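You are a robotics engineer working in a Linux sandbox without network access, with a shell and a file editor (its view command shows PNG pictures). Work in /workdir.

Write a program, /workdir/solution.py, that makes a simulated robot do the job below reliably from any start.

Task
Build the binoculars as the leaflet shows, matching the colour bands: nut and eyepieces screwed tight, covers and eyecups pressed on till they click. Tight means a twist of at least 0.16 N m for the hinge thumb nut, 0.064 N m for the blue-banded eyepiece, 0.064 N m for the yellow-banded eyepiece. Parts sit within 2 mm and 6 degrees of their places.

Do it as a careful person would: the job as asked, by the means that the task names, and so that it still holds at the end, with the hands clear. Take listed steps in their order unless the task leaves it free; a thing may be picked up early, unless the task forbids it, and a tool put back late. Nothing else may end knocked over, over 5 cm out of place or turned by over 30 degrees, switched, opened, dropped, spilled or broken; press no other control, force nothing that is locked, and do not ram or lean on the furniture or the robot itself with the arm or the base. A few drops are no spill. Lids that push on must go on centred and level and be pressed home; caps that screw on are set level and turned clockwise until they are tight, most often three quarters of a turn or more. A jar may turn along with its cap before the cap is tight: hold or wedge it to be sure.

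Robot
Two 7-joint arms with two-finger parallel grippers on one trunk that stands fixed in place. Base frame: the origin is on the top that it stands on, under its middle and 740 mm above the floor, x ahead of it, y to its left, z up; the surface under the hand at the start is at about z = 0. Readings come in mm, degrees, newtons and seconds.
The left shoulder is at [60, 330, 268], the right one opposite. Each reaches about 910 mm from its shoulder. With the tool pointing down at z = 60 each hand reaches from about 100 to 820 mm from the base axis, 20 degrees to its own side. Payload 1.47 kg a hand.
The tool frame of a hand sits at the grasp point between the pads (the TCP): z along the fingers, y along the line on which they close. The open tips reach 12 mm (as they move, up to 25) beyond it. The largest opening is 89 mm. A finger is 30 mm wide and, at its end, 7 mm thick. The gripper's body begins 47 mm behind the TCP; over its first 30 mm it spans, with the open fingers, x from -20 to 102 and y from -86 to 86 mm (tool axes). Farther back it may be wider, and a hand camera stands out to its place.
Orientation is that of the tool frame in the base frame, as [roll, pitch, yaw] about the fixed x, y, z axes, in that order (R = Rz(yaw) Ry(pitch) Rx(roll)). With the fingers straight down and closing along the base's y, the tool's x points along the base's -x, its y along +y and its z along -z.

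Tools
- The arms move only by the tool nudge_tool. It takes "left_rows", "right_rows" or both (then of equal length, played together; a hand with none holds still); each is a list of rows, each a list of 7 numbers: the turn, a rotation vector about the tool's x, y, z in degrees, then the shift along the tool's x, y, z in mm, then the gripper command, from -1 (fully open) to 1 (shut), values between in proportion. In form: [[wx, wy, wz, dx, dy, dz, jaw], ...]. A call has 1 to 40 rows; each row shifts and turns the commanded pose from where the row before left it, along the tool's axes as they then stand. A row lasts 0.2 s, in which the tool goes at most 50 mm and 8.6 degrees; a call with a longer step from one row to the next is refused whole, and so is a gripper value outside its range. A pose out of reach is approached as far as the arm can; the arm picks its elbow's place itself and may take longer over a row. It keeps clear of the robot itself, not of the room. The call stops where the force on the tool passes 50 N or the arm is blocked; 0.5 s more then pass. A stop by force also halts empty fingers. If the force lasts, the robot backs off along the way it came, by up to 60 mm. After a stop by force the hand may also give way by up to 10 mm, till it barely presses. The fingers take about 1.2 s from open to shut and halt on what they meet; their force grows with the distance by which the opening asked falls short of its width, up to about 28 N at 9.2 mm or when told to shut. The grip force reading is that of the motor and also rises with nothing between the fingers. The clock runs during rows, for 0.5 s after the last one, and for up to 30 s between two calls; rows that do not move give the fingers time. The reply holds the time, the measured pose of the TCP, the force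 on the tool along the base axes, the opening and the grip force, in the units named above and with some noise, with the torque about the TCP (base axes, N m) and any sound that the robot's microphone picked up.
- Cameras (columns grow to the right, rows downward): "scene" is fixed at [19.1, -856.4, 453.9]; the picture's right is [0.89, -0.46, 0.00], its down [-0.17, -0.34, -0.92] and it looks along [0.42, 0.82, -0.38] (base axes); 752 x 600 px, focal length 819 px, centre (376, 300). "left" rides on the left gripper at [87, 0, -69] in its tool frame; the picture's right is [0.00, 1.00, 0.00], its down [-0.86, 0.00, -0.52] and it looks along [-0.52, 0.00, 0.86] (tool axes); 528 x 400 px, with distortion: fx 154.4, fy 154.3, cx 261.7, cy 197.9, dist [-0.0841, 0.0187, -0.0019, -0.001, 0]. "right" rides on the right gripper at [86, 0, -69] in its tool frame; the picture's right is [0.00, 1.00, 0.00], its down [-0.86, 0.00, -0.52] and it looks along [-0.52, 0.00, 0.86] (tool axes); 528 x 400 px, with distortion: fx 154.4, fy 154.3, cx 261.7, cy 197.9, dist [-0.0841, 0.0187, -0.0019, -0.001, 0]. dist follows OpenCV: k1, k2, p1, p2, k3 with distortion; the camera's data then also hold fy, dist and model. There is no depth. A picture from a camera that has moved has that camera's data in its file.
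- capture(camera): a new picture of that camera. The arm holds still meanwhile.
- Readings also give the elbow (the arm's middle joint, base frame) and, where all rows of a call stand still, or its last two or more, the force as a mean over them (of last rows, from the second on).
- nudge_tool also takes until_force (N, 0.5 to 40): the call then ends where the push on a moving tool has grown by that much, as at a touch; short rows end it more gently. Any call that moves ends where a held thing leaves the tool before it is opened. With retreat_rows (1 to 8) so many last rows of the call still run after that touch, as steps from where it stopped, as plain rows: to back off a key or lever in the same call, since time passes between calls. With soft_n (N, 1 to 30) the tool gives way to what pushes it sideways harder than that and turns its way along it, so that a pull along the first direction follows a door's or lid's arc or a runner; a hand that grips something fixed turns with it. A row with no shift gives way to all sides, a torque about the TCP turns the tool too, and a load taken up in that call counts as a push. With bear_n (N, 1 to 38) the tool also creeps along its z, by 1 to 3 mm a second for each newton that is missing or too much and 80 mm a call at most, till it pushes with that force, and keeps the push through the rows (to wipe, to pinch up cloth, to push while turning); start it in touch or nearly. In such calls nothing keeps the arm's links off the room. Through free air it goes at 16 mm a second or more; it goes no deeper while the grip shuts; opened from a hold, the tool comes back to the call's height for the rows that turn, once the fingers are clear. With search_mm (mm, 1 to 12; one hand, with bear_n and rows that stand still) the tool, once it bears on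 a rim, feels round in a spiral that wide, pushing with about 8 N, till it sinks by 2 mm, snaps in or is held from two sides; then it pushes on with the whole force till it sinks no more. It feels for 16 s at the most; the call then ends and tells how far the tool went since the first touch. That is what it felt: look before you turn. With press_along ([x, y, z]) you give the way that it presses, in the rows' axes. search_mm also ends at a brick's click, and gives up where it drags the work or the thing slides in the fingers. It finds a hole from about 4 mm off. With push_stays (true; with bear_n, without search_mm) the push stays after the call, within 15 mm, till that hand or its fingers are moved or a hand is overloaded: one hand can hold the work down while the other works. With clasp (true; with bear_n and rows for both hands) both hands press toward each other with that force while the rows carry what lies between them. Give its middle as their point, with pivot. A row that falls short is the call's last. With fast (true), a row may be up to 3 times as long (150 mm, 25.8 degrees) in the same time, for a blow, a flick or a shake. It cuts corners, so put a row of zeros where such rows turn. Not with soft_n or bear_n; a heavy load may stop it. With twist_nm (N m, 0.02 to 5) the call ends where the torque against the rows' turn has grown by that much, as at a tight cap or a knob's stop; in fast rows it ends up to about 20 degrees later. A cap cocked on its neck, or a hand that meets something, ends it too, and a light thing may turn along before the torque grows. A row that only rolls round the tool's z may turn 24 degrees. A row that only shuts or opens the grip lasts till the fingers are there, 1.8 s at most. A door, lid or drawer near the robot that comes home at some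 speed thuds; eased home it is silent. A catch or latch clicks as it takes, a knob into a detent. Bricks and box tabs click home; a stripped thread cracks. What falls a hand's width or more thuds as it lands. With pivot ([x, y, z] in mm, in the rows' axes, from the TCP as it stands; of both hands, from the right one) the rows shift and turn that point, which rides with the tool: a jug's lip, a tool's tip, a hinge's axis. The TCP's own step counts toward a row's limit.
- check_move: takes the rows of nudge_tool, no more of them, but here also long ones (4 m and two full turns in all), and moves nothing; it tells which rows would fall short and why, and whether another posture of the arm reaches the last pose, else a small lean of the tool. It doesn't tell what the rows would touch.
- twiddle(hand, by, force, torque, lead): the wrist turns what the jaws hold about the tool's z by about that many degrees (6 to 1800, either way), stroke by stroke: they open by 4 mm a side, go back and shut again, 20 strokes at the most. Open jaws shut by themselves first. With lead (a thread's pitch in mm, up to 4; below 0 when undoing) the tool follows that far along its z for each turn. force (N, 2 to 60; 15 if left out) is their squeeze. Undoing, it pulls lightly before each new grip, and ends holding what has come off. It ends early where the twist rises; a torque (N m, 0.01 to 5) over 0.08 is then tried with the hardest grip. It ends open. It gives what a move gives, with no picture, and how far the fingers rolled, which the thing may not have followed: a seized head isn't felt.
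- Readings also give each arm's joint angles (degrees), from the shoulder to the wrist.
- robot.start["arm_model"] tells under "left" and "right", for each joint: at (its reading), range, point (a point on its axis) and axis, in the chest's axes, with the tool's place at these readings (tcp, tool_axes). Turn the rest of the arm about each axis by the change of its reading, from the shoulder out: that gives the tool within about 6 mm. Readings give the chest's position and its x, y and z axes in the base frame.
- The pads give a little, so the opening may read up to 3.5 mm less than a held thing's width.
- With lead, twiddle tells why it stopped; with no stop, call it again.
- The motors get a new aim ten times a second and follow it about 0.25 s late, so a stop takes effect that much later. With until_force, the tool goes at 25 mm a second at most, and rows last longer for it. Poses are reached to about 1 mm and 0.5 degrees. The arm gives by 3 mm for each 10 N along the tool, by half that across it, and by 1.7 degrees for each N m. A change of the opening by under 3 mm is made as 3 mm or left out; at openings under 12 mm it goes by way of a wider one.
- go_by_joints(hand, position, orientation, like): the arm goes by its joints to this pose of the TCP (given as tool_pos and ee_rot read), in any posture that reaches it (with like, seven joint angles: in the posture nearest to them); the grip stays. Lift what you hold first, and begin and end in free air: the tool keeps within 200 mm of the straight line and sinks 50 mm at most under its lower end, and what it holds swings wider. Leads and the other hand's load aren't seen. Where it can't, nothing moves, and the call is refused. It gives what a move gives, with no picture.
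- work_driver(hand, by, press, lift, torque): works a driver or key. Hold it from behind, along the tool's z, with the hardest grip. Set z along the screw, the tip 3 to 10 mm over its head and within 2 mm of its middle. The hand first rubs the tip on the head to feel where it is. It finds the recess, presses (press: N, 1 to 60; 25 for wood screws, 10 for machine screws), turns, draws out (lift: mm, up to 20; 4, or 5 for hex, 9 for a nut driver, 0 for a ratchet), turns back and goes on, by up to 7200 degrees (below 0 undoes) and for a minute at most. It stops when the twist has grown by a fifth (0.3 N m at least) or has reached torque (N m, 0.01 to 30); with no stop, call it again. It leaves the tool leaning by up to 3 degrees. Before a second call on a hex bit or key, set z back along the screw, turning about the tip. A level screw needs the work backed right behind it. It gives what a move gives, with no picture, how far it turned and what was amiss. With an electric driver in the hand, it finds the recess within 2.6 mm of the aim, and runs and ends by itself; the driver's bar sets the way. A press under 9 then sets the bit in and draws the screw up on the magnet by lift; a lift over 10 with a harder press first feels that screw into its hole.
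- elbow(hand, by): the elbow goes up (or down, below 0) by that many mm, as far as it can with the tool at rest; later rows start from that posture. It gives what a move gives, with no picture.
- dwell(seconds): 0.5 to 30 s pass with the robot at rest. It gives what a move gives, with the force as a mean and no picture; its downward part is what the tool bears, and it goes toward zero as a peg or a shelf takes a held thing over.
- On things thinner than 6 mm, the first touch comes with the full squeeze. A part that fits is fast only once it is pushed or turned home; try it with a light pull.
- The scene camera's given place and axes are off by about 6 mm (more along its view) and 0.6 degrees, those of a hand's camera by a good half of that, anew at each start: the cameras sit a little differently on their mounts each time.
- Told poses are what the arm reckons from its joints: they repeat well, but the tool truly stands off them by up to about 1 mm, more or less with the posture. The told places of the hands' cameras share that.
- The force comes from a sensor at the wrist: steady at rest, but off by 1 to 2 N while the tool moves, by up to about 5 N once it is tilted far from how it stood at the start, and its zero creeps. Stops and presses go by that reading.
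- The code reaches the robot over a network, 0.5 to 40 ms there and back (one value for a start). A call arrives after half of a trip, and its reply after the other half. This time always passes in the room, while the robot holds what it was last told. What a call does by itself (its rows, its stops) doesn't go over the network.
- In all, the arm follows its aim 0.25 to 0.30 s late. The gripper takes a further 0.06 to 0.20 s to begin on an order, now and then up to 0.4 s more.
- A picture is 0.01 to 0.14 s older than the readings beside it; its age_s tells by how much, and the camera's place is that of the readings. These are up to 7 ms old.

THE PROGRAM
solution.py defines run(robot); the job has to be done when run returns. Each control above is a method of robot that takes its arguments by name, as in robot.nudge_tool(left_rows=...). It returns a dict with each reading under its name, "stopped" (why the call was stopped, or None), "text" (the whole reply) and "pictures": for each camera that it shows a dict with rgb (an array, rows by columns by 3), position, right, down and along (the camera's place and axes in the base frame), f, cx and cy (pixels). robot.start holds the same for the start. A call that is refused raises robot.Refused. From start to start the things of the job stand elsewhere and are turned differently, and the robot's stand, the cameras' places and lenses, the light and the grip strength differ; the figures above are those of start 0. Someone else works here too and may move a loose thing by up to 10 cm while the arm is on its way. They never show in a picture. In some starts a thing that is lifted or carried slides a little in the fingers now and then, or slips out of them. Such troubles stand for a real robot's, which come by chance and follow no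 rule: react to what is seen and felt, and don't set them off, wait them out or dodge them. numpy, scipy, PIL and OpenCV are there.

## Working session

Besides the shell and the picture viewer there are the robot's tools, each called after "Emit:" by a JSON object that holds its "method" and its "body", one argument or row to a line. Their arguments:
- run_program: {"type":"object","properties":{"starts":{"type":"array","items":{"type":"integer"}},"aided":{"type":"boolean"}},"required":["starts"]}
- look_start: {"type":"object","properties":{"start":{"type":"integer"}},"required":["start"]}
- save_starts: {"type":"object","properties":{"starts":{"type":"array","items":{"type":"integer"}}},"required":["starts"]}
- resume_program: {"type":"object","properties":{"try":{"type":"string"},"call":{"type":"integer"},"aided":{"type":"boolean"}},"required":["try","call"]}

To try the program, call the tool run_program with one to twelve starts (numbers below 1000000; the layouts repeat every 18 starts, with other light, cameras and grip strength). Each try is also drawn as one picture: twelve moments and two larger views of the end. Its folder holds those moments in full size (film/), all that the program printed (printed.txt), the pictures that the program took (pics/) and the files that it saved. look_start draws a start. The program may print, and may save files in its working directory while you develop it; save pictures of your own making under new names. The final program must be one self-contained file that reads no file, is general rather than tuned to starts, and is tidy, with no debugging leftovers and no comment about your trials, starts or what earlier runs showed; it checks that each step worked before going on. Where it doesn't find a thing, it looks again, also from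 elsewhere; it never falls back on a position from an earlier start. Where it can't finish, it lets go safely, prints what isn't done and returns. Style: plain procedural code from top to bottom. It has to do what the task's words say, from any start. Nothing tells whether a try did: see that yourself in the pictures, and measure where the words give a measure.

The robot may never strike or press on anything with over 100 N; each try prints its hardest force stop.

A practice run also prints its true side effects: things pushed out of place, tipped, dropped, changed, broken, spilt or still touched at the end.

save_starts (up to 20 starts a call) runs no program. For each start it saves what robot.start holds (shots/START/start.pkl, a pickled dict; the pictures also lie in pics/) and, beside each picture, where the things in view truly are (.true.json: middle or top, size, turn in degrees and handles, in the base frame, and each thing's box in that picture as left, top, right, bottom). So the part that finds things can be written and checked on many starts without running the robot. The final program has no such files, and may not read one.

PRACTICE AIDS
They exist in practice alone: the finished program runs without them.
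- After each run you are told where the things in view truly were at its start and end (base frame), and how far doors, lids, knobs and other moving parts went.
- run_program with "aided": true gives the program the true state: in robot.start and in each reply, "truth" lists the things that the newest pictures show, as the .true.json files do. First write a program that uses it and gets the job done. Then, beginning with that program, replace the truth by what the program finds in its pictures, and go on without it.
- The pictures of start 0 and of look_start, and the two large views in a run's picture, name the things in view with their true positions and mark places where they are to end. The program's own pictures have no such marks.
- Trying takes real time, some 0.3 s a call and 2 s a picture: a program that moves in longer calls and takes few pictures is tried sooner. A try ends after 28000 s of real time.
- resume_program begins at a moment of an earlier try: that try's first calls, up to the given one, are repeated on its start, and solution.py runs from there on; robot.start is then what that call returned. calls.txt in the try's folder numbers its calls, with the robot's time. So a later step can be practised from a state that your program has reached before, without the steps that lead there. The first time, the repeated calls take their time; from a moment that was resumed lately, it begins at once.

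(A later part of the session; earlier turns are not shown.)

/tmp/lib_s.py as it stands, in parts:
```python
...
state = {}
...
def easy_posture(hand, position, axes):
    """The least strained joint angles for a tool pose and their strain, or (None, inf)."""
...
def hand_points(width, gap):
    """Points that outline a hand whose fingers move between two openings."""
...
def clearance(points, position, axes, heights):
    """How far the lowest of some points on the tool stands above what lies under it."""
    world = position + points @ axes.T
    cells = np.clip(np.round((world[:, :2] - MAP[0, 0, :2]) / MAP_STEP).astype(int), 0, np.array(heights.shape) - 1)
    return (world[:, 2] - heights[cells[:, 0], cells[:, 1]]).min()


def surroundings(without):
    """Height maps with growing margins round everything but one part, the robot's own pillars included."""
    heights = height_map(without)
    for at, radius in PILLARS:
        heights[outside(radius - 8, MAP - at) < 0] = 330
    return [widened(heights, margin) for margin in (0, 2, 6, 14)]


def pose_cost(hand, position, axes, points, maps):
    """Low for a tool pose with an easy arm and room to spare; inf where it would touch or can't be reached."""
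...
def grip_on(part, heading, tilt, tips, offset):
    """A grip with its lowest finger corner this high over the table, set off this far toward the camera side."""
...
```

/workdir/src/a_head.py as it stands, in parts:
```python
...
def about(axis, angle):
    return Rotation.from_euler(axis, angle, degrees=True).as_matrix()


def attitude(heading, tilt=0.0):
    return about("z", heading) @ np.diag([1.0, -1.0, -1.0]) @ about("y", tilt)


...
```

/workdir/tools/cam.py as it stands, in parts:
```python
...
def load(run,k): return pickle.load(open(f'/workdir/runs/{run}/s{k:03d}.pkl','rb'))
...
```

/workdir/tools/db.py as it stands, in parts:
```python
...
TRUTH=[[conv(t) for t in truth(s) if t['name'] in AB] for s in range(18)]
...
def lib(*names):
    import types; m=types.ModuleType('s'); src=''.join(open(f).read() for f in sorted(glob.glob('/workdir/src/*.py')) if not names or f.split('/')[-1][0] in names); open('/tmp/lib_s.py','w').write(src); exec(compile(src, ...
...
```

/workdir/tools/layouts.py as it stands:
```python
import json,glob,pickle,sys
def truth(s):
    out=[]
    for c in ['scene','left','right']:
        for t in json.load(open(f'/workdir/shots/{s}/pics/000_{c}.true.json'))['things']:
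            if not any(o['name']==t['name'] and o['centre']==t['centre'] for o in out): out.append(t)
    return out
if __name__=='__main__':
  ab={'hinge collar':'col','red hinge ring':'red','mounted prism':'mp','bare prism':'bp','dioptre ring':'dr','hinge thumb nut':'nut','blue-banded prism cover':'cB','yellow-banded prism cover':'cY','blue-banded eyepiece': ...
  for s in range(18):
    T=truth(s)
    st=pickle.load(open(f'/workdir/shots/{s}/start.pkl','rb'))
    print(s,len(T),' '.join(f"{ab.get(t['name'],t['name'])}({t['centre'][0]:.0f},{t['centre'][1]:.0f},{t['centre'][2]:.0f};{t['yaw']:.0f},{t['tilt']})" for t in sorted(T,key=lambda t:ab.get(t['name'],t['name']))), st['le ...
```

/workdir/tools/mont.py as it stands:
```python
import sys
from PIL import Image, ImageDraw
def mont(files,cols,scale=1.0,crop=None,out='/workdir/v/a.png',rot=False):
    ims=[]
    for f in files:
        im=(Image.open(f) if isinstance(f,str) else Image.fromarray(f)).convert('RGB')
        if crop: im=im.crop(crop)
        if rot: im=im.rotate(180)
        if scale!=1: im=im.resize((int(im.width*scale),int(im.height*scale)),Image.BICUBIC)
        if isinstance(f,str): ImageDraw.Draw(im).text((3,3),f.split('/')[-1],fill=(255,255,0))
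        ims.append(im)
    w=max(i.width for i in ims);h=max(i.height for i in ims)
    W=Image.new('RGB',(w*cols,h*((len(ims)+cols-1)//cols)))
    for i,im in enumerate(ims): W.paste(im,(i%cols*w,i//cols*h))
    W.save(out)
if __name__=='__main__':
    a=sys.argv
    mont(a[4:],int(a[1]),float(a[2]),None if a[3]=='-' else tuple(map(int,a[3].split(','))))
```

```bash
cd /workdir; cat src/e_find.py src/f_fit.py src/g_plan.py
```

```text
# ---------------------------------------------------------------- finding the parts on the map

BLACK, OLIVE, BLUE, YELLOW = (-1.1, 0, 0), (-0.33, -0.1, 0.4), (-0.2, -0.27, -0.5), (-0.17, 0.18, 0.85)
# Patches as they show on the map, later ones over earlier ones: a tone and a radius or (x0, x1, y0, y1).
LOOKS = {
    "collar": [((-0.15, 0.24, 0.9), 9.5), ((-1.0, 0.24, 0.8), 4.5)],
    "red ring": [((-0.2, 0.9, 0.52), 14.5), ((-0.95, 0.7, 0.4), 4.5)],
    "nut": [((0.47, 0.04, 0.08), 11.3)],
    "mounted prism": [((-0.62, 0.03, 0.05), (-23, 23, -12.5, 12.5))],
    "bare prism": [((-0.3, 0, 0), (-18, 18, -13, 13))],
    "blue cover": [(OLIVE, (-39, 19, -31, 31)), (BLUE, (22, 33, -4, 27))],
    "yellow cover": [(OLIVE, (-39, 19, -31, 31)), (YELLOW, (22, 33, -4, 27))],
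    "blue eyepiece": [(BLACK, (-19, 19, -12, 12)), (BLUE, (2, 12, -12, 12))],
    "yellow eyepiece": [(BLACK, (-19, 19, -12, 12)), (YELLOW, (2, 12, -12, 12))],
    "dioptre ring": [((0.4, 0.04, 0.08), 17), ((-0.38, 0, 0.02), 12.3)],
    "eyecup": [((-1.3, 0, 0), 18.5), ((-0.57, 0, 0), 9)],
}
LOW_MAP, HIGH_MAP = 9.0, 46.0
PLATE = (-45, 46, -100, 100)
PILLARS = (([0, 0, 0], 60), ([60, 330, 0], 74), ([60, -330, 0], 74))


def best_pattern(picture, zones, headings, region):
    """Where in a region of the map the weighted means over some rectangles add up highest: fit, place, heading."""
    half = int(max(np.abs(shape).max() for _, shape, _ in zones) / MAP_STEP) + 4
    cells = np.stack(np.meshgrid(*[np.arange(-half, half + 1) * MAP_STEP] * 2, indexing="ij"), -1)
    results = []
    for heading in headings:
        gaps = [(weight, outside(shape, cells @ about("z", heading)[:2, :2]), depth) for weight, shape, depth in zones]
        masks = [(weight, (gap <= 0) & (gap > -depth)) for weight, gap, depth in gaps]
        fit = cv2.filter2D(picture, -1, np.float32(sum(weight * mask / mask.sum() for weight, mask in masks)))
        fit *= outside(region, MAP) < 0
        results.append((fit.max(), MAP[np.unravel_index(fit.argmax(), fit.shape)], heading))
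    return max(results, key=lambda result: result[0])


def find_stand_and_leaflet(views):
    """Finds the bright stand plate with the dark body on it, and the leaflet's pale front edge behind them."""
    tone = top_map(views, LOW_MAP)[0]
    zones = ((1, (-44, 44, -98, 98), 10), (-1, (-52, 52, -106, 106), 8), (-0.5, (-24, 24, -62, 62), 24))
    fit, state["body"], _ = best_pattern(np.clip(tone[..., 0], -0.4, 0.4), zones, [0], (130, 500, -300, 300))
    pale = np.clip(tone[..., 0] + 2 * tone[..., 2], -0.1, 0.5)
    zones = ((1, (0, 10, -210, 210), 9), (-1, (-12, -2, -210, 210), 9))
    state["leaflet"] = best_pattern(pale, zones, np.arange(-15, 15.1, 1.5), (state["body"][0] + 120, 700, -400, 400))[1:]
    return fit > 0.25


def tall_things():
    """The leaflet and the body, as points whose hulls hide the table behind them."""
    place, heading = state["leaflet"]
    sheet = corners(0, 1, -212, 212, 0, 268, step=30)
    sheet[:, 0] = sheet[:, 2] / 2.4 + sheet[:, 0] * (268 - sheet[:, 2]) * 0.7 - 4
    return [place + sheet @ about("z", heading).T, state["body"] + corners(-31, 31, -76, 76, 9, state["top"] - 12)]


def template(kind, heading):
    """The part's tones on map cells about its middle, and the cells on which to compare them."""
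    half = int(max(np.max(np.abs(shape)) for _, shape in LOOKS[kind]) * 0.75) + 7
    cells = np.stack(np.meshgrid(*[np.arange(-half, half + 1) * MAP_STEP] * 2, indexing="ij"), -1)
    gaps = [outside(shape, cells @ about("z", heading)[:2, :2]) for _, shape in LOOKS[kind]]
    away = np.min(gaps, axis=0)
    paint = np.exp(-np.maximum(away, 0) / 7)[..., None] * [-0.22, 0, 0]
    for (tone, _), gap in zip(LOOKS[kind], gaps):
        paint += (tone - paint) / (1 + np.exp(gap / 1.1))[..., None]
    return np.float32(paint), np.float32(away < 9)


def matches(tone, kind):
    """The likely places of a kind of part; a fit of 1 is perfect and one of 0 is bare table."""
    stress = np.float32([1.0, 2.5, 1.8])
    tone = cv2.GaussianBlur(tone * stress, (0, 0), 0.8)
    power = (tone ** 2).sum(-1)
    headings = [0] if np.isscalar(LOOKS[kind][0][1]) else range(0, 180 if "prism" in kind else 360, 12)
    fits = []
    for heading in headings:
        paint, window = template(kind, heading)
        paint = cv2.GaussianBlur(paint * stress, (0, 0), 0.8) * window[..., None]
        shared = sum(cv2.filter2D(tone[..., k], -1, paint[..., k]) for k in range(3))
        fits.append(2 * shared / (cv2.filter2D(power, -1, window) + (paint ** 2).sum()))
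    best, turn = np.max(fits, axis=0), np.argmax(fits, axis=0)
    peaks = np.argwhere((best == cv2.dilate(best, np.ones((11, 11)))) & (best > 0.55))
    return [{"kind": kind, "fit": best[i, j], "place": MAP[i, j], "heading": headings[turn[i, j]],
             "lying": kind in LAID_DOWN} for i, j in peaks]


def find_parts(maps, wanted):
    """The best match on the maps for each entry in the list of wanted kinds, as far as they are seen."""
    free = (outside(PLATE, MAP - state["body"]) > 0)[..., None]
    found, wanted = [], list(wanted)
    likely = [part for kind in set(wanted) for part in matches(maps[HIGH_MAP if "cover" in kind else LOW_MAP] * free, kind)]
    for part in sorted(likely, key=lambda part: -part["fit"]):
        apart = [footprint(other, part["place"]) for other in found] + [outside(r, part["place"] - at) for at, r in PILLARS]
        if part["kind"] in wanted and min(apart) > 7:
            wanted.remove(part["kind"])
            found.append(part)
    return found


def find_furniture(tone, seen):
    """The heights of what stands on the table besides the job's own things."""
    known = [footprint(part, MAP) - (26 if "cover" in part["kind"] else 9) for part in state["parts"]]
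    place, heading = state["leaflet"]
    on_leaflet = (MAP - place) @ about("z", heading)
    known += [outside(PLATE, MAP - state["body"]) - 10, outside((-12, 400, -220, 220), on_leaflet)]
    marked = ((abs(tone[..., 0]) > 0.2) | (abs(tone[..., 1:]).max(-1) > 0.1)) & (np.min(known, axis=0) > 0)
    marked = cv2.morphologyEx(np.uint8(marked & (MAP[..., 0] > state["body"][0] + 120)), cv2.MORPH_OPEN, np.ones((8, 8)))
    heights = np.maximum(85.0 * np.maximum.accumulate(marked, axis=0), 8.0 * (seen < 2e-5))
    slope = np.clip(14 + 2.4 * on_leaflet[..., 0], 5, 272) * (outside((-8, 400, -213, 213), on_leaflet) < 0)
    return np.maximum(heights, slope)


# ---------------------------------------------------------------- measuring a part by its edges

def circle(radius, z, x=0.0, y=0.0):
    angles = np.linspace(0, 2 * np.pi, 32, endpoint=False)
    return np.c_[x + radius * np.cos(angles), y + radius * np.sin(angles), np.full(32, z)]


def drum(radius, z0, z1, x=0.0, y=0.0):
    return np.vstack([circle(radius, z0, x, y), circle(radius, z1, x, y)])


def cover_solids(side):
    posts = [np.vstack([drum(5, 0, 50, x, y), circle(2, 54, x, y)]) for x in (-24.6, 24.6) for y in (-24, 24)]
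    return [np.vstack(posts), drum(15.3, 54, 71, -10.9, -9.6 * side)]


EYEPIECE = [drum(10.4, 0, 6), drum(11.2, 6, 20), drum(11.9, 20, 36)]
# Each part is made of convex solids; its rims are circles that show within its outline from above.
SOLIDS = {
    "collar": [drum(9, 0, 14)], "red ring": [drum(14, 0, 10)], "nut": [drum(12, 0, 14)],
    "mounted prism": [corners(-21, 21, -11, 11, 0, 20)],
    "bare prism": [np.vstack([corners(-21, 21, -10, 10, 0, 1.5), corners(-3, 3, -10, 10, 19, 20)])],
    "blue cover": cover_solids(1), "yellow cover": cover_solids(-1),
    "blue eyepiece": EYEPIECE, "yellow eyepiece": EYEPIECE,
    "dioptre ring": [drum(17, 0, 9)], "eyecup": [np.vstack([circle(15.5, 0), circle(17.5, 18)])],
}
RIMS = {"collar": [circle(4.6, 14)], "red ring": [circle(4.6, 10)], "dioptre ring": [circle(12.8, 9)]}


def outline(view, kind, origin, axes):
    """Points on the edges of a part as the view sees them, and for each a point a little farther along its edge."""
    solids = [origin + solid @ axes.T for solid in SOLIDS[kind] + RIMS.get(kind, [])]
    flats = [np.float32(project(view, solid)) for solid in solids]
    hulls = [cv2.convexHull(flat, returnPoints=False)[:, 0] for flat in flats]
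    edges = []
    for k, hull in enumerate(hulls):
        loop = np.r_[hull, hull[0]]
        way = np.r_[0, np.cumsum(np.linalg.norm(np.diff(flats[k][loop], axis=0), axis=1))]
        marks = np.arange(0, way[-1] - 0.3, max(1.5, way[-1] / 150)) + [[0], [0.3]]
        pairs = np.stack([np.interp(marks, way, values) for values in solids[k][loop].T], -1)
        others = [flats[m][hulls[m]] for m in range(len(SOLIDS[kind])) if m != k < len(SOLIDS[kind])]
        shown = [all(cv2.pointPolygonTest(other, spot, True) < -1 for other in others) for spot in project(view, pairs[0]).tolist()]
        edges.append(pairs[:, shown])
    return np.concatenate(edges, axis=1)


def normals(view, points, ahead):
    along = project(view, ahead) - project(view, points)
    return unit(np.c_[-along[:, 1], along[:, 0]])


def slopes(view):
    """The colour gradients of a view, relative to its usual brightness, and its open pixels."""
    if "slopes" not in view:
        smooth = cv2.GaussianBlur(view["rgb"], (0, 0), 0.7) / np.median(view["rgb"][20:200, 150:380])
        view["slopes"] = np.gradient(smooth, axis=1), np.gradient(smooth, axis=0), open_picture(view)
    return view["slopes"]


def edge_support(view, spots, across):
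    """How clearly the view shows an edge at each spot, from 0 to 1."""
    right, down, _ = slopes(view)
    change = (pixels_at(right, spots, cv2.INTER_CUBIC) * across[:, :1] + pixels_at(down, spots, cv2.INTER_CUBIC) * across[:, 1:])
    strength = np.linalg.norm(change, axis=-1)
    return strength / (strength + 0.12)


def shifted(points, middle, frame, move):
    """Points after a move in the plane of the frame's first two axes and a turn about its third."""
    return (points - middle) @ Rotation.from_rotvec(frame[:, 2] * move[2], degrees=True).as_matrix().T + middle + frame[:, :2] @ move[:2]


def fit_pose(views, kind, origin, axes, frame, reach, turn):
    """Slides and turns a part in the frame's plane till its outline meets the edges in the views best."""
    while reach > 0.15:
        middle = origin + axes[:, 2] * SIZES[kind][2] / 2
        steps = np.linspace(-1, 1, 15 if reach > 3 else 7)
        moves = np.stack(np.meshgrid(steps * reach, steps * reach, np.linspace(-turn, turn, 7 if turn else 1)), -1).reshape(-1, 3)
        total, count = np.zeros(len(moves)), 1e-9
        for view in views:
            if abs(project(view, middle) - view["centre"]).max() > 300:
                continue
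            points, ahead = outline(view, kind, origin, axes)
            spots = project(view, points)
            shown = pixels_at(slopes(view)[2], spots[None])[0] > 1
            if shown.sum() > 5:
                rates = np.array([project(view, shifted(points, middle, frame, move)) - spots for move in np.eye(3)])
                trials = spots[shown] + np.tensordot(moves, rates[:, shown], 1)
                total += edge_support(view, trials, normals(view, points, ahead)[shown]).sum(1)
                count += shown.sum()
        move = moves[total.argmax()]
        origin, axes = shifted(origin, middle, frame, move), Rotation.from_rotvec(frame[:, 2] * move[2], degrees=True).as_matrix() @ axes
        reach, turn = reach / 3.5, turn / 2.5
    return origin, axes, total.max() / count


def measure(part, views, reach, turn):
    """The part with the place and heading that the views show, and their support for it."""
    start = part_pose(part)[1]
    origin, axes, support = fit_pose(views, part["kind"], *part_pose(part), np.eye(3), reach, 0 if is_round(part) else turn)
    middle = origin + axes[:, 2] * SIZES[part["kind"]][2] / 2
    return dict(part, place=middle * [1, 1, 0], heading=part["heading"] + bearing((axes @ start.T)[:, 0]), support=support)


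def sharpen(part, views):
    """Measures a part from the map in the views that see it most steeply."""
    def steepness(view):
        shown = pixels_at(slopes(view)[2], project(view, part["place"][None, None]))[0, 0] > 12
        return shown * unit(view["eye"] - part["place"])[2]
    views = [view for view in sorted(views, key=steepness)[-4:] if steepness(view) > 0.5]
    turns = range(0, 180, 20) if part["kind"] == "bare prism" else [0]
    trials = [measure(dict(part, heading=part["heading"] + turn), views, 8, 12) for turn in turns]
    return max(trials, key=lambda trial: trial["support"])


# ---------------------------------------------------------------- choosing grips, spots and ways

# How high above a part's foot the finger tips take it for fitting.
TIP_HEIGHT = {"collar": 1.5, "red ring": 1.5, "nut": 2.5, "mounted prism": 10.5, "bare prism": 7, "dioptre ring": 1.5,
              "eyecup": 4, "blue cover": 21, "yellow cover": 21, "blue eyepiece": 22, "yellow eyepiece": 22}
PICK_TILT, STAND_TILT = -30, 60
SPARE_GAP = 14


def height_map(without=None):
    """How high things stand on each cell of the table."""
    body = MAP - state["body"]
    layers = [state["furniture"], 9.5 * (outside(PLATE, body) < 0.5), state["top"] * (outside((-31, 35, -84, 84), body) < 1)]
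    layers += [extent(part)[2] * (footprint(part, MAP) < 1) for part in state["parts"] if part is not without]
    return np.float32(np.max(layers, axis=0))


def widened(heights, by):
    return cv2.dilate(heights, cv2.getStructuringElement(cv2.MORPH_ELLIPSE, (2 * int(by / MAP_STEP) + 1,) * 2))


@functools.cache
def hand_points(width, gap):
    """Points that outline a hand whose fingers move between two openings."""
    tip, half = tip_reach(width), gap / 2
    blocks = [corners(-16, 14.5, width / 2, half + 9, tip - 14, tip, 4), corners(-17, 17, half, half + 19, tip - 50, tip - 14, 9),
              corners(-18, 18, half, half + 36, tip - 64, tip - 46, 10), corners(-18, 18, 40, 60 + 0.36 * gap, -95, tip - 62, 14),
              corners(-24, 24, 0, 58, -150, -45, 18), corners(24, 106, 0, 21, -120, -54, 20),
              corners(-74, -24, 0, 22, -140, -86, 22), corners(-48, 48, 0, 48, -300, -140, 30)]
    return np.vstack(blocks + [block * [1, -1, 1] for block in blocks])


def clearance(points, position, axes, heights):
    """How far the lowest of some points on the tool stands above what lies under it."""
    world = position + points @ axes.T
    cells = np.clip(np.round((world[:, :2] - MAP[0, 0, :2]) / MAP_STEP).astype(int), 0, np.array(heights.shape) - 1)
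    return (world[:, 2] - heights[cells[:, 0], cells[:, 1]]).min()


def surroundings(without):
    """Height maps with growing margins round everything but one part, the robot's own pillars included."""
    heights = height_map(without)
    for at, radius in PILLARS:
        heights[outside(radius - 8, MAP - at) < 0] = 330
    return [widened(heights, margin) for margin in (0, 2, 6, 14)]


def pose_cost(hand, position, axes, points, maps):
    """Low for a tool pose with an easy arm and room to spare; inf where it would touch or can't be reached."""
    if clearance(points, position, axes, maps[0]) < 0.4:
        return np.inf
    strain = easy_posture(hand, position, axes)[1]
    cramped = sum(weight * (clearance(points, position, axes, heights) < 0.4) for weight, heights in zip((2, 0.8, 0.3), maps[1:]))
    return strain + cramped if strain < 1.6 else np.inf


def grip_on(part, heading, tilt, tips, offset):
    """A grip with its lowest finger corner this high over the table, set off this far toward the camera side."""
    axes = attitude(heading, tilt)
    width = extent(part)[1 if is_round(part) or abs(wrap(2 * (heading - part["heading"]))) < 90 else 0]
    tip = tip_reach(width)
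    depth = max(-axes[2] @ [x, 0, tip] for x in (-15.7, 13.9))
    pad = axes @ [-8 * np.clip(tilt / 20, -1, 1), 0, tip - 6]
    return {"position": part["place"] + offset * toward(heading) - pad * [1, 1, 0] + (tips + depth) * UP, "axes": axes,
            "width": width, "spec": (heading - part["heading"], tilt, tips, offset)}


def grip_specs(part, purpose):
    """Turn from the part's heading, tilt, tip height and offset of the grips that serve a purpose."""
    kind, tall = part["kind"], extent(part)[2]
    turns = range(0, 360, 15) if is_round(part) else (0, 180) if kind == "bare prism" else (0, 90, 180, 270)
    if purpose == "stand":
        return [(0, PICK_TILT, 13, -3) if "cover" in kind else (0, PICK_TILT, 2.6, 9)]
    if purpose == "move":
        tips = (1.5, 10.5) if 14 <= tall < 30 else (1.5,) if tall < 14 else (15, 30) if tall > 40 else (12,)
        return list(itertools.product(turns, (0, 15, -15, 30, -30, 45), tips, (0, 7, -7)))
    if kind == "mounted prism":
        return list(itertools.product((90, 270), [0], [TIP_HEIGHT[kind]], (6, -6)))
    return [(turn, 0, TIP_HEIGHT[kind], 0) for turn in ((90, 270) if "cover" in kind else turns)]


def seat_attitudes(hand, part, spec, seat):
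    """The attitudes, easiest first, in which a hand can fit a part that it holds so. The jaws close along x."""
    headings = (90, -90)
    if "cover" in part["kind"]:
        headings = [spec[0]]
    if part["kind"] == "mounted prism":
        headings = [-90 * np.sign(spec[3] * seat[1])]
    strains = [(easy_posture(hand, state["body"] + seat + 40 * UP, attitude(heading))[1], heading) for heading in headings]
    return [(strain, attitude(heading)) for strain, heading in sorted(strains) if strain < 1.2]


def good_grips(part, purpose, seat, maps, hands=SIDE):
    """The grips that can be made on a part for a purpose, best first."""
    grips = []
    for spec, hand in itertools.product(grip_specs(part, purpose), hands):
        grip = dict(grip_on(part, part["heading"] + spec[0], *spec[1:]), hand=hand, purpose=purpose)
        cost = pose_cost(hand, grip["position"], grip["axes"], hand_points(grip["width"], grip["width"] + SPARE_GAP), maps)
        if cost < np.inf and purpose == "seat":
            cost += min([strain for strain, _ in seat_attitudes(hand, part, spec, seat)], default=np.inf)
        if cost < np.inf:
            distance = np.linalg.norm(grip["position"] - shoulder(hand))
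            grips.append(dict(grip, cost=cost + distance / 1500 + (abs(spec[1]) / 40 + abs(spec[3]) / 20) * (purpose == "move")))
    return sorted(grips, key=lambda grip: grip["cost"])


def next_purpose(part):
    return "stand" if part["lying"] else "seat"


def in_tool(position, axes, origin, own_axes):
    return axes.T @ (origin - position), axes.T @ own_axes


def free_spots(part, grip, held, seat, maps):
    """Yields tool poses that set a held part down where its next grip is easy, with the part as it then is."""
    hand, standing = grip["hand"], grip["purpose"] == "stand"
    room = cv2.distanceTransform(np.uint8(maps[0] == 0), cv2.DIST_L2, 5)[::10, ::10] * MAP_STEP
    places = MAP[::10, ::10]
    usable = (room > max(extent(part)[:2]) / 2 + 35) & (abs(places[..., 1] - state["body"][1]) < 460) & (places[..., 0] > 150)
    radius = np.linalg.norm((places - shoulder(hand))[..., :2], axis=-1)
    effort = (abs(radius - (500 if standing else 400)) + np.linalg.norm(places - part["place"], axis=-1) / 3
              + 3 * np.maximum(110 - room, 0))
    tilt, turn = STAND_TILT if standing else grip["spec"][1], grip["spec"][0]
    points = hand_points(grip["width"], grip["width"] + SPARE_GAP)
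    for place in places[usable][np.argsort(effort[usable])][:250]:
        for twist in (0, 30, -30, 60, -60, 90, -90, 130, -130):
            axes = attitude(bearing(place - shoulder(hand)) + twist, tilt)
            heading = bearing(axes @ held[1][:, 0]) if standing else heading_and_tilt(axes)[0] - turn
            there = dict(part, place=place, heading=heading, lying=part["lying"] and not standing)
            position = part_pose(there)[0] - axes @ held[0]
            if pose_cost(hand, position + UP, axes, points, maps) < 0.7:
                if any(grip["cost"] < 1.2 for grip in good_grips(there, next_purpose(there), seat, maps)):
                    yield position, axes, there
```

```bash
cd /workdir; cat tools/cal3.py tools/db.py tools/plan1.py tools/fit1.py dev_collect.py tools/xp.py tools/map1.py
```

```text
from db import *; import cv2
s=lib('a','b','c')
from scipy.optimize import least_squares
from scipy.ndimage import gaussian_filter1d as G
def seg(a,b,n):
    a=np.array(a,float);b=np.array(b,float); t=np.linspace(0,1,n)[:,None]; return a+(b-a)*t,np.tile((b-a)/np.linalg.norm(b-a),(n,1))
def circ(c,r,n):
    a=np.arange(n)*2*np.pi/n; return np.array(c)+r*np.c_[np.cos(a),np.sin(a),0*a],np.c_[-np.sin(a),np.cos(a),0*a]
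def rev(e,f=True): return (e[0],-e[1]) if f else e
def cat(L): return np.vstack([l[0] for l in L]),np.vstack([l[1] for l in L])
names='lx ly lr dx dz dy px0 px1 pz tip fx0 fx1 fy ft'.split()
g0=np.array([9.1,57.6,7.8,29.5,55.8,17,44.5,-42.7,9,9.9,-14.1,15,0,7.4])
def body(g):
    L=[circ([g[0],k*g[1],83],g[2],24) for k in(1,-1)]
    L+=[seg([g[3],a,g[4]],[g[3],b,g[4]],6) for a,b in((24,40),(-40,-24))]+[seg([-g[3],a,g[4]],[-g[3],b,g[4]],10) for a,b in((62,24),(-24,-62))]
    for k in(1,-1): L+=[seg([-k*a,k*g[5],g[4]],[-k*b,k*g[5],g[4]],4) for a,b in((23,16),(-16,-23))]
    return cat(L)
def plate(g): return cat([seg([g[6],60,g[8]],[g[6],-60,g[8]],16),seg([g[7],-60,g[8]],[g[7],60,g[8]],16)])
def fingers(g,gap):
    L=[];h=gap/2+g[12];t=g[9]
    for k in(1,-1): L+=[rev(e,k>0) for e in [seg([g[10],k*h,t-25],[g[10],k*h,t-6],10),seg([g[10]+5,k*h,t],[g[11]-5,k*h,t],12),seg([g[11],k*(h+1.5),t],[g[11],k*(h+g[13]-1.5),t],6),seg([g[11],k*(h+g[13]),t-4],[g[11],k*(h+g[13]),t-10],6)]]
    return cat(L)
def hits(v,P,T,reach):
    uv=s.project(v,P); t=s.project(v,P+.1*T)-uv; n=s.unit(np.c_[-t[:,1],t[:,0]])
    q=np.arange(-reach-2,reach+2.01,.1); g=s.pixels_at(v['rgb'],uv[:,None]+q[None,:,None]*n[:,None],cv2.INTER_CUBIC)[...,:2].mean(2)
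    d=G(g,7,axis=1,order=1)[:,20:-20]*10; k=d.argmax(1); ok=(d.max(1)>3)&(k>0)&(k<d.shape[1]-1)&(uv[:,1]>10)
    return uv+q[20:-20][k][:,None]*n,n,ok
def pts(x,g,v,kind):
    if kind: P,T=fingers(g,v['gap']); return P@v['axes'].T+v['position'],T@v['axes'].T
    R=s.about('z',x[9]); P,T=body(g); P2,T2=plate(g)
    return np.vstack([P@R.T+x[6:9],P2+x[6:9]+[x[10],0,0]]),np.vstack([T@R.T,T2])
def resid(x,g,obs):
    o=[(((s.project(s.aim(v,x[:6]),pts(x,g,v,kind)[0])-uv)*n).sum(1)+x[11])[ok]*(1.5 if kind else 1) for v,kind,(uv,n,ok) in obs]
    return np.r_[np.concatenate(o),x[:6]*[.05,.05,.02,.5,.5,.5],x[8]*.3,x[10]*.3,x[11]*.5]
def setup(L,h):
    d=data(L); s.state['mount']=d['mount']; V=d['cal'][h]
    own=[v for v in d['views'] if v['hand']==h]; F=dict(own[0]); F['rgb']=np.median([v['rgb'] for v in own+V],axis=0).astype(np.float32)
    return d,V,F
if __name__=='__main__':
  g=g0.copy(); X={}; cases=[(L,h) for L in range(18) for h in('left','right')]; D={}
  for c in cases:
      d,V,F=setup(*c); D[c]=(d['mount'],V,F); x=np.r_[np.zeros(6),d['body'],0,0,0]
      P,T=pts(x,g,F,1); gr=cv2.GaussianBlur(F['rgb'].mean(2),(0,0),1); best=[]
      s.aim(F,np.zeros(6)); t=s.project(F,P+.1*T)-s.project(F,P); n=s.unit(np.c_[-t[:,1],t[:,0]])
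      E=np.stack(np.meshgrid(np.arange(-7,7.1,1),np.arange(-7,7.1,1),np.arange(-16,16.1,2)),-1).reshape(-1,3)
      uv=s.project(F,P[None]-(E@F['frame'])[:,None]); sc=np.minimum(s.pixels_at(gr,uv+1.5*n)-s.pixels_at(gr,uv-1.5*n),40).mean(1); x[:3]=E[sc.argmax()]; X[c]=x
      for reach in(7,4): 
          obs=[(v,k,hits(s.aim(v,x[:6]),*pts(x,g,v,k),2 if k else reach)) for v,k in[(v,0) for v in V]+[(F,1)]]
          x=least_squares(resid,x,args=(g,obs),loss='soft_l1',f_scale=.3,max_nfev=8).x
      X[c]=x
  for it in range(4):
      H=np.zeros((len(g),len(g)));b=np.zeros(len(g));rs={}
      for c in cases:
          s.state['mount'],V,F=D[c]; x=X[c]
          obs=[(v,k,hits(s.aim(v,x[:6]),*pts(x,g,v,k),1.5)) for v,k in[(v,0) for v in V]+[(F,1)]]
          r=least_squares(resid,x,args=(g,obs),loss='soft_l1',f_scale=.3,max_nfev=6); x=X[c]=r.x; f=resid(x,g,obs); w=(1+(f/.3)**2)**-.25
          Jx=np.array([resid(x+1e-4*e,g,obs)-f for e in np.eye(len(x))]).T*1e4*w[:,None]; Jg=np.array([resid(x,g+1e-4*e,obs)-f for e in np.eye(len(g))]).T*1e4*w[:,None]
          Jr=Jg-Jx@np.linalg.lstsq(Jx,Jg,rcond=None)[0]; H+=Jr.T@Jr; b+=Jr.T@(f*w); rs[c]=(np.median(abs(f)),len(f))
      g-=np.linalg.solve(H+np.eye(len(g))*.05,b); print(dict(zip(names,np.round(g,2).tolist())))
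  A=np.array([X[c] for c in cases]); A[:,6:8]-=np.repeat(BODY,2,axis=0)
  for c,a in zip(cases,A): print(c[0],c[1][0],a,np.round(rs[c],2))
  print(A.mean(0),A.std(0)); pickle.dump((X,g),open('/workdir/v/cal3.pkl','wb'))
import sys,glob,pickle,numpy as np; sys.path.insert(0,'/workdir/tools')
from layouts import truth
from mont import mont
np.set_printoptions(precision=2,suppress=True,linewidth=170)
AB={'hinge collar':'collar','red hinge ring':'red ring','mounted prism':'mounted prism','bare prism':'bare prism','dioptre ring':'dioptre ring','hinge thumb nut':'nut','blue-banded prism cover':'blue cover','yellow-banded prism cover':'yellow cover','blue-banded eyepiece':'blue eyepiece','yellow-banded eyepiece':'yellow eyepiece','rubber eyecup':'eyecup'}
BODY=np.array([(316,-50),(316,0),(316,-50),(316,50),(316,-50),(316,-100),(266,0),(216,0),(216,100),(316,-50),(316,-50),(266,-50),(316,150),(316,50),(316,50),(266,50),(266,100),(316,50)],float)
LEAF={1:(601,58,-90),2:(608,-139,-85),3:(636,-15,-94),4:(614,-25,-94),5:(616,-149,-91),7:(520,-66,-96),8:(506,33,-93),9:(639,-17,-91),10:(635,-120,-92),11:(584,-75,-94),12:(629,182,-86),14:(620,36,-87),15:(577,111,-84),16:(585,97,-94)}
def conv(t):
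    k=AB[t['name']]; return (k,t['centre'][0],t['centre'][1],t['yaw']+(-22 if 'cover' in k else 180 if 'eyepiece' in k else 0))
TRUTH=[[conv(t) for t in truth(s) if t['name'] in AB] for s in range(18)]
TRUTH[11].append(('bare prism',48,103,39))
def big(o):
    if isinstance(o,dict): return {k:(v.astype(np.float32) if k=='rgb' else big(v)) for k,v in o.items()}
    if isinstance(o,list): return [big(v) for v in o]
    return o
def data(L): return big(pickle.load(open(glob.glob(f'/workdir/runs/01[78]_start{108+L}/data.pkl')[0],'rb')))
def lib(*names):
    import types; m=types.ModuleType('s'); src=''.join(open(f).read() for f in sorted(glob.glob('/workdir/src/*.py')) if not names or f.split('/')[-1][0] in names); open('/tmp/lib_s.py','w').write(src); exec(compile(src,'/tmp/lib_s.py','exec'),m.__dict__); return m
def u8(a): return np.clip(a,0,255).astype(np.uint8)
from db import *; import time
s=lib('a','b','c','d','e','f','g'); O=pickle.load(open('/workdir/v/found2.pkl','rb'))
STEPS=[('collar',0,0,72,105),('red ring',0,0,86,105),('nut',0,0,96,110),('mounted prism',-1,36,63,110),('mounted prism',-1,-36,63,110),('bare prism',9,46,83,110),('bare prism',9,-46,83,110),('blue cover',0,46,58,130),('yellow cover',0,-46,58,130),('blue eyepiece',-11,36,110,146),('yellow eyepiece',-11,-36,110,146),('dioptre ring',-11,36,129,146),('dioptre ring',-11,-36,129,146),('eyecup',-11,36,140,158),('eyecup',-11,-36,140,158)]
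for L in (map(int,sys.argv[1:]) if sys.argv[1:] else range(18)):
    B,lf,F,h=O[L]; s.state.update(body=B,leaflet=lf,furniture=h,top=105,parts=[dict(kind=k,place=np.array([x,y,0.]),heading=a+(90 if (L,k)==(5,'blue eyepiece') else 0),lying=k in s.LAID_DOWN) for k,x,y,a in TRUTH[L]]); log=[]; t=time.time()
    for kind,x,y,z,top in STEPS:
        seat=np.array([x,y,z]); out=''
        for it in range(4):
            best=None
            for purpose in(0,1):
                for p in s.state['parts']:
                    if p['kind']==kind:
                        m=s.surroundings(p); G=s.good_grips(p,'move' if purpose else s.next_purpose(p),seat,m)
                        if G and(best is None or G[0]['cost']<best[0]['cost']): best=(G[0],p,m)
                if best: break
            if not best: p=[p for p in s.state['parts'] if p['kind']==kind][0]; out+=f'NONE@{(p["place"]-B)[:2]}{p["heading"]:.0f}'; break
            g,p,m=best; out+=g['hand'][0]+g['purpose'][:2]+(str(np.round(g['spec']).astype(int).tolist()).replace(' ','') if g['purpose']=='move' else '')+(f'({g["cost"]:.1f})' if g['cost']>1.5 else '')+' '
            if g['purpose']=='seat': break
            sp=next(s.free_spots(p,g,s.in_tool(g['position'],g['axes'],*s.part_pose(p)),seat,m),None)
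            if sp is None: out+='NOSPOT'; break
            p.update(sp[2])
        s.state['parts']=[q for q in s.state['parts'] if q is not p]; s.state['top']=top
        if 'mo' in out or 'NO' in out or '(' in out: log.append(kind[:9]+':'+out)
    print(L,round(time.time()-t),'| '.join(log))
from map1 import *
s=lib('a','b','c','d','e','f'); import map1; map1.s=s; MM=pickle.load(open('/workdir/v/maps2.pkl','rb')); O=pickle.load(open('/workdir/v/found.pkl','rb')); E={}; OUT=[]
for L in range(18):
    V=[s.aim(v) for v in use(L)['views']]; s.state['body'],s.state['leaflet']=O[L][:2]; t=time.time()
    F=s.state['parts']=[s.sharpen(p,V) for p in s.find_parts({h:m[0] for h,m in MM[L].items()},[t[0] for t in TRUTH[L]])]; t=time.time()-t
    OUT.append((O[L][0],O[L][1],F,s.find_furniture(*MM[L][9.])))
    for kind,x,y,a in TRUTH[L]:
        c=[p for p in F if p['kind']==kind and np.hypot(*(p['place'][:2]-[x,y]))<16]
        if not c: print(L,'MISS',kind,x,y,[(p['place'],p['fit']) for p in F if p['kind']==kind]); continue
        p=c[0]; m=180 if 'prism' in kind else 360; e=(p['place']-[x,y,0])@s.about('z',a); da=0 if s.is_round(p) else (p['heading']-a+m/2)%m-m/2
        E.setdefault(kind,[]).append((p['fit'],p['support'],e[0],e[1],np.hypot(*e[:2]),da))
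        if np.hypot(*e[:2])>4 or abs(da)>8: print(L,kind,x,y,e[:2],round(da),round(p['support'],2))
pickle.dump(OUT,open('/workdir/v/found2.pkl','wb')); print(t)
for k,v in E.items(): v=np.array(v); print(f'{k:16s} fit',np.percentile(v[:,0],[0,50]),'sup',np.percentile(v[:,1],[0,50,100]),'bias',np.median(v[:,[2,3,5]],0),'err',np.percentile(v[:,4],[50,90]),np.percentile(abs(v[:,5]),[50,90]))

import pickle
def keep(name,obj):
    def small(o):
        if isinstance(o,dict): return {k:(v.astype(np.uint8) if k=='rgb' else small(v)) for k,v in o.items()}
        if isinstance(o,(list,tuple)): return [small(v) for v in o]
        return o
    pickle.dump(small(obj),open(name+'.pkl','wb'))
SURVEY=[(170,150,195),(240,440,240),(350,280,225),(400,400,350),(410,120,0),(290,130,20),(270,-20,330)]
def plate_guess(views):
    X,Y=np.meshgrid(np.arange(130,500,2.),np.arange(-250,300,2.),indexing='ij'); P=np.stack([X,Y,np.full_like(X,9)],-1); S=0;W=0
    for v in views:
        uv=project(aim(v),P); d=unit(P-v['eye']); w=np.maximum(-d[...,2]-.55,0)**3*(uv[...,1]>3)*(uv[...,1]<215)*(abs(uv[...,0]-264)<250)
        L=np.log(pixels_at(v['rgb'],uv)+8); L-=np.median(np.log(v['rgb'][20:200,150:380]+8).reshape(-1,3),axis=0); S=S+np.clip(L.mean(-1),-.4,.4)*w; W=W+w
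    M=(S/(W+1e-9)).astype(np.float32); k=np.zeros((53,107),np.float32); k[4:-4,4:-4]=1; k[9:-9,9:-9]=0; k/=k.sum(); k2=np.ones_like(k); k2[4:-4,4:-4]=0; k-=k2/k2.sum(); k[14:-14,22:-22]-=.5/(25*63)
    r=cv2.filter2D(M,-1,k); i=np.unravel_index(r.argmax(),r.shape); return np.array([X[i],Y[i],0])
def run(robot):
    state.update(robot=robot,reply=robot.start,jaw={h:-1.0 for h in SIDE},mount_error={h:np.zeros(6) for h in SIDE})
    state['mount']={h:nominal_mount(h) for h in SIDE}; log=open('log.txt','w')
    def note(h,ok): print(h,ok,state['reply']['clock'],reading(h,'tool_pos'),reading(h,'joint angles'),state['reply']['stopped'],file=log)
    views=[];cal={h:[] for h in SIDE}; truth=list(robot.start.get('truth',[]))
    def seen(h):
        real=robot.capture
        v=take_view(h); return v
    park('right'); note('right',0)
    for h in SIDE:
        for x,y,hd in SURVEY:
            R=attitude(hd*SIDE[h]); ok=travel(h,np.array([x,y*SIDE[h],280])-R@CAMERA_ON_TOOL,R,level=0 if (x,y)!=SURVEY[0][:2] else TRAVEL_Z); note(h,ok); views.append(take_view(h))
        if h=='left': park(h); note(h,0)
    B=plate_guess(views); print('body',B)
    for h in('right','left'):
        for hd,dy,z in((90,0,200),(0,25,215),(270,0,200),(180,-25,215)):
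            R=attitude(hd*SIDE[h]); p=B+[0,dy*SIDE[h],z]-R@CAMERA_ON_TOOL
            ok=travel(h,p,R,level=TRAVEL_Z if hd==90 else 170,rest=3); note(h,ok); cal[h].append(take_view(h))
            if not ok: print('short',h,hd)
        park(h); note(h,0)
    keep('data',dict(mount=state['mount'],views=views,cal=cal,body=B)); log.close()

# ---- experiment helpers
import pickle
np.set_printoptions(precision=1,suppress=True,linewidth=170)
def init(robot):
    state.update(robot=robot,reply=robot.start,jaw={h:(1.0 if robot.start[h+'_grasp_force']>5 else float(np.clip(1-2*robot.start[h+'_finger_gap']/89,-1,1))) for h in SIDE},mount_error={h:np.zeros(6) for h in SIDE})
def rep(tag,h):
    r=state['reply']; snd=[l[:70] for l in r['text'].split('\n') if not l.startswith(('left_','right_','chest','clock','left joints','right joints','stopped'))]
    print(tag,r[h+'_tool_pos'],'F',r[h+'_wrist_force'],'Mz',r[h+'_moment'][2],'gap',r[h+'_finger_gap'],'STOP' if r['stopped'] else '',snd or '')
def tr(name,cams=('scene',),show=True):
    for c in cams:
        T=[t for t in command('capture',camera=c).get('truth') or [] if name in t['name']]
        if T:
            if show:
                for t in T: print('   T',t['name'][:16],t['centre'],t['yaw'],t['tilt'],t['foot_top_z'])
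            return T
def settle(h,p,R):
    for i in range(4):
        follow(h,[(p,R)])
        if np.linalg.norm((tool_pose(h)[0]-p)[:2])<.35: break
def down(h,p,R,force=4,step=2): return follow(h,[(np.array(p,float),R)],step=step,until_force=force)
def lift(h,z): p,R=tool_pose(h); follow(h,[(np.array([p[0],p[1],z]),R)])
def pick(h,p,R,gap):
    p=np.array(p,float); travel(h,p+UP*50,R,level=240); set_gap(h,gap); settle(h,p+UP*30,R); follow(h,[(p,R)],step=8); set_gap(h,0); rep('gripped',h); lift(h,200)
from db import *; import cv2,time
s=lib('a','b','c','d'); X,g=pickle.load(open('/workdir/v/cal3.pkl','rb'))
def use(L):
    d=data(L); s.state['mount']=d['mount']; s.state['mount_error']={h:X[L,h][:6] for h in s.SIDE}; return d
def show(t): return u8(np.exp(t@np.linalg.inv(np.float32([[1/3,1,.5],[1/3,-1,.5],[1/3,0,-1]])))*138-10)
if __name__=='__main__':
    M=[]
    for L in range(18):
        d=use(L); t=time.time(); M.append(s.top_map(d['views']))
    print(time.time()-t); pickle.dump(M,open('/workdir/v/maps.pkl','wb'))
    mont([show(M[L][0])[::-1,::-1] for L in(0,3,5,7,8,11,12,13,16)],3,1)
    ims=[]
    for k in range(15):
        for L in range(18):
            kind,x,y,a=sorted(TRUTH[L])[k]; u=np.arange(-44,45,1.) * (1.3 if 'cover' in kind else .8)
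            P=np.array([x,y,0])+u[:,None,None]*s.toward(a)*-1+u[None,:,None]*s.toward(a-90)
            ims.append(show(s.pixels_at(M[L][0],np.stack([(P[...,1]-s.MAP_Y[0])/2,(P[...,0]-s.MAP_X[0])/2],-1),cv2.INTER_CUBIC)))
    mont(ims,18,1.15,out='/workdir/v/b.png')
```

View /workdir/start0/pics/000_scene.png

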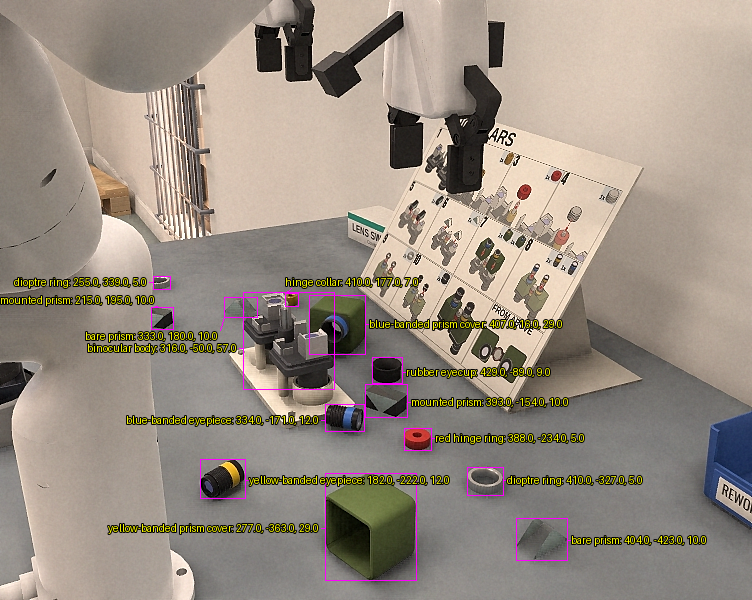

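```bash
cd /workdir/tools; cat > plan2.py <<'E'
from db import *; import itertools
s=lib('a','b','c','d','e','f','g'); O=pickle.load(open('/workdir/v/found2.pkl','rb'))
for L,kind,rel in((1,'collar',None),(3,'bare prism',(-75,-77)),(8,'bare prism',(-95,66)),(10,'bare prism',(175,-159)),(12,'bare prism',(-127,109)),(14,'bare prism',(56,48)),(16,'bare prism',(-26,130)),(8,'mounted prism',(-103,-83))):
    B,lf,F,h=O[L]; s.state.update(body=B,leaflet=lf,furniture=h,top=90,parts=[dict(kind=k,place=np.array([x,y,0.]),heading=a,lying=k in s.LAID_DOWN) for k,x,y,a in TRUTH[L] if k not in('red ring','nut')])
    p=min([p for p in s.state['parts'] if p['kind']==kind],key=lambda p:0 if rel is None else np.hypot(*(p['place']-B)[:2]-rel)); m=s.surroundings(p)
    print(L,kind,p['place'],p['heading'],'near',[(q['kind'][:8],(q['place']-B)[:2].astype(int).tolist()) for q in s.state['parts'] if q is not p and np.linalg.norm(q['place']-p['place'])<125],'leaf',lf)
    if kind=='collar':
        print([(h,a,s.easy_posture(h,B+[0,0,112],s.attitude(a))[1]) for h in s.SIDE for a in(90,-90)]); continue
    R=[]
    for turn,skew,tilt,roll,off in itertools.product((0,180) if kind[0]=='b' else(0,90,180,270),(0,18,-18),(0,15,-15,30,-30,45),(0,15,-15,25,-25),(0,7,-7)):
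        g=s.grip_on(p,p['heading']+turn+skew,tilt,1.5+abs(roll)*.42,off); tip=g['position']+g['axes'][:,2]*20; ax=g['axes']@s.about('x',roll); pos=tip-ax[:,2]*20
        pts=s.hand_points(g['width'],g['width']+12+abs(skew)*.4)
        if s.clearance(pts,pos,ax,m[0])<.4: continue
        for h in s.SIDE:
            c=s.pose_cost(h,pos,ax,pts,m)
            if c<9: R.append((round(c,1),h[0],turn,skew,tilt,roll,off))
    R.sort(); print('  any',R[:3]); print('  noroll',[r for r in R if r[5]==0][:3]); print('  noskew',[r for r in R if r[3]==0][:3])
E
python3 plan2.py 2>&1 | sed 's/np.float64//g'
```

```text
1 collar [411. 106.   0.] -173.0 near [] leaf (array([504.,  58.,   0.]), (0.0))
[('left', 90, (1.4460807119496044)), ('left', -90, (1.4460807119496104)), ('right', 90, (1.4460807119496104)), ('right', -90, (1.4460807119496044))]
3 bare prism [243. -25.   0.] -73.0 near [('dioptre ', [-5, -127]), ('yellow e', [-142, -32])] leaf (array([538.,  -8.,   0.]), (-4.5))
  any [((0.4), 'l', 0, -18, -30, 25, 0), ((0.4), 'l', 0, -18, -30, 25, 7), ((0.4), 'l', 0, 0, -30, 25, -7)]
  noroll [((3.5), 'l', 180, -18, 45, 0, -7), ((3.5), 'l', 180, -18, 45, 0, 0), ((4.0), 'r', 180, -18, 45, 0, 0)]
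  noskew [((0.4), 'l', 0, 0, -30, 25, -7), ((0.4), 'l', 0, 0, -30, 25, 0), ((0.4), 'l', 0, 0, -30, 25, 7)]
8 bare prism [121. 166.   0.] -69.0 near [('eyecup', [-96, -19])] leaf (array([410.,  40.,   0.]), (-3.0))
  any [((0.2), 'r', 180, 18, -30, -25, -7), ((0.3), 'r', 180, 18, -15, -25, 0), ((0.4), 'r', 0, 18, 15, 15, -7)]
  noroll [((1.1), 'r', 180, 18, 0, 0, 0)]
  noskew [((0.7), 'r', 0, 0, 0, 25, -7), ((0.9), 'r', 0, 0, 0, 15, -7), ((0.9), 'r', 0, 0, 0, 15, 0)]
10 bare prism [ 493. -209.    0.] 93.0 near [('blue eye', [151, -39]), ('yellow c', [77, -225])] leaf (array([ 536., -118.,    0.]), (-1.5))
  any [((0.0), 'l', 0, -18, -15, -25, -7), ((0.0), 'l', 0, -18, -15, -25, 0), ((0.0), 'l', 0, 0, -15, -15, 0)]
  noroll [((1.3), 'l', 180, 18, 45, 0, -7), ((1.4), 'r', 180, 18, 45, 0, -7), ((3.2), 'l', 180, 18, 30, 0, -7)]
  noskew [((0.0), 'l', 0, 0, -15, -15, 0), ((0.0), 'l', 0, 0, -15, -15, 7), ((0.0), 'l', 180, 0, 0, 15, -7)]
12 bare prism [189. 261.   0.] 160.0 near [('mounted ', [-7, 139]), ('dioptre ', [-124, 10])] leaf (array([530., 176.,   0.]), (4.5))
  any [((0.0), 'r', 180, -18, -15, 25, -7), ((0.0), 'r', 180, 18, -30, -15, -7), ((0.0), 'r', 180, 18, -30, -15, 0)]
  noroll [((3.1), 'r', 0, 18, 15, 0, -7)]
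  noskew [((0.3), 'r', 180, 0, 0, 25, -7), ((0.4), 'r', 0, 0, 30, 25, -7), ((0.4), 'r', 0, 0, 30, 25, 0)]
14 bare prism [374.  98.   0.] -82.0 near [('collar', [73, 98]), ('mounted ', [73, -11]), ('eyecup', [137, 75])] leaf (array([522.,  32.,   0.]), (3.0))
  any []
  noroll []
  noskew []
16 bare prism [240. 230.   0.] -2.0 near [('collar', [-95, 152])] leaf (array([488., 104.,   0.]), (-4.5))
  any [((0.0), 'r', 0, 0, -15, -25, -7), ((0.0), 'r', 0, 0, -15, -25, 0), ((0.0), 'r', 0, 0, -15, -25, 7)]
  noroll []
  noskew [((0.0), 'r', 0, 0, -15, -25, -7), ((0.0), 'r', 0, 0, -15, -25, 0), ((0.0), 'r', 0, 0, -15, -25, 7)]
8 mounted prism [113.  17.   0.] 27.0 near [('eyecup', [-96, -19])] leaf (array([410.,  40.,   0.]), (-3.0))
  any [((0.3), 'l', 0, 0, 15, 25, -7), ((0.3), 'l', 0, 0, 15, 25, 0), ((0.3), 'l', 0, 0, 15, 25, 7)]
  noroll []
  noskew [((0.3), 'l', 0, 0, 15, 25, -7), ((0.3), 'l', 0, 0, 15, 25, 0), ((0.3), 'l', 0, 0, 15, 25, 7)]
```

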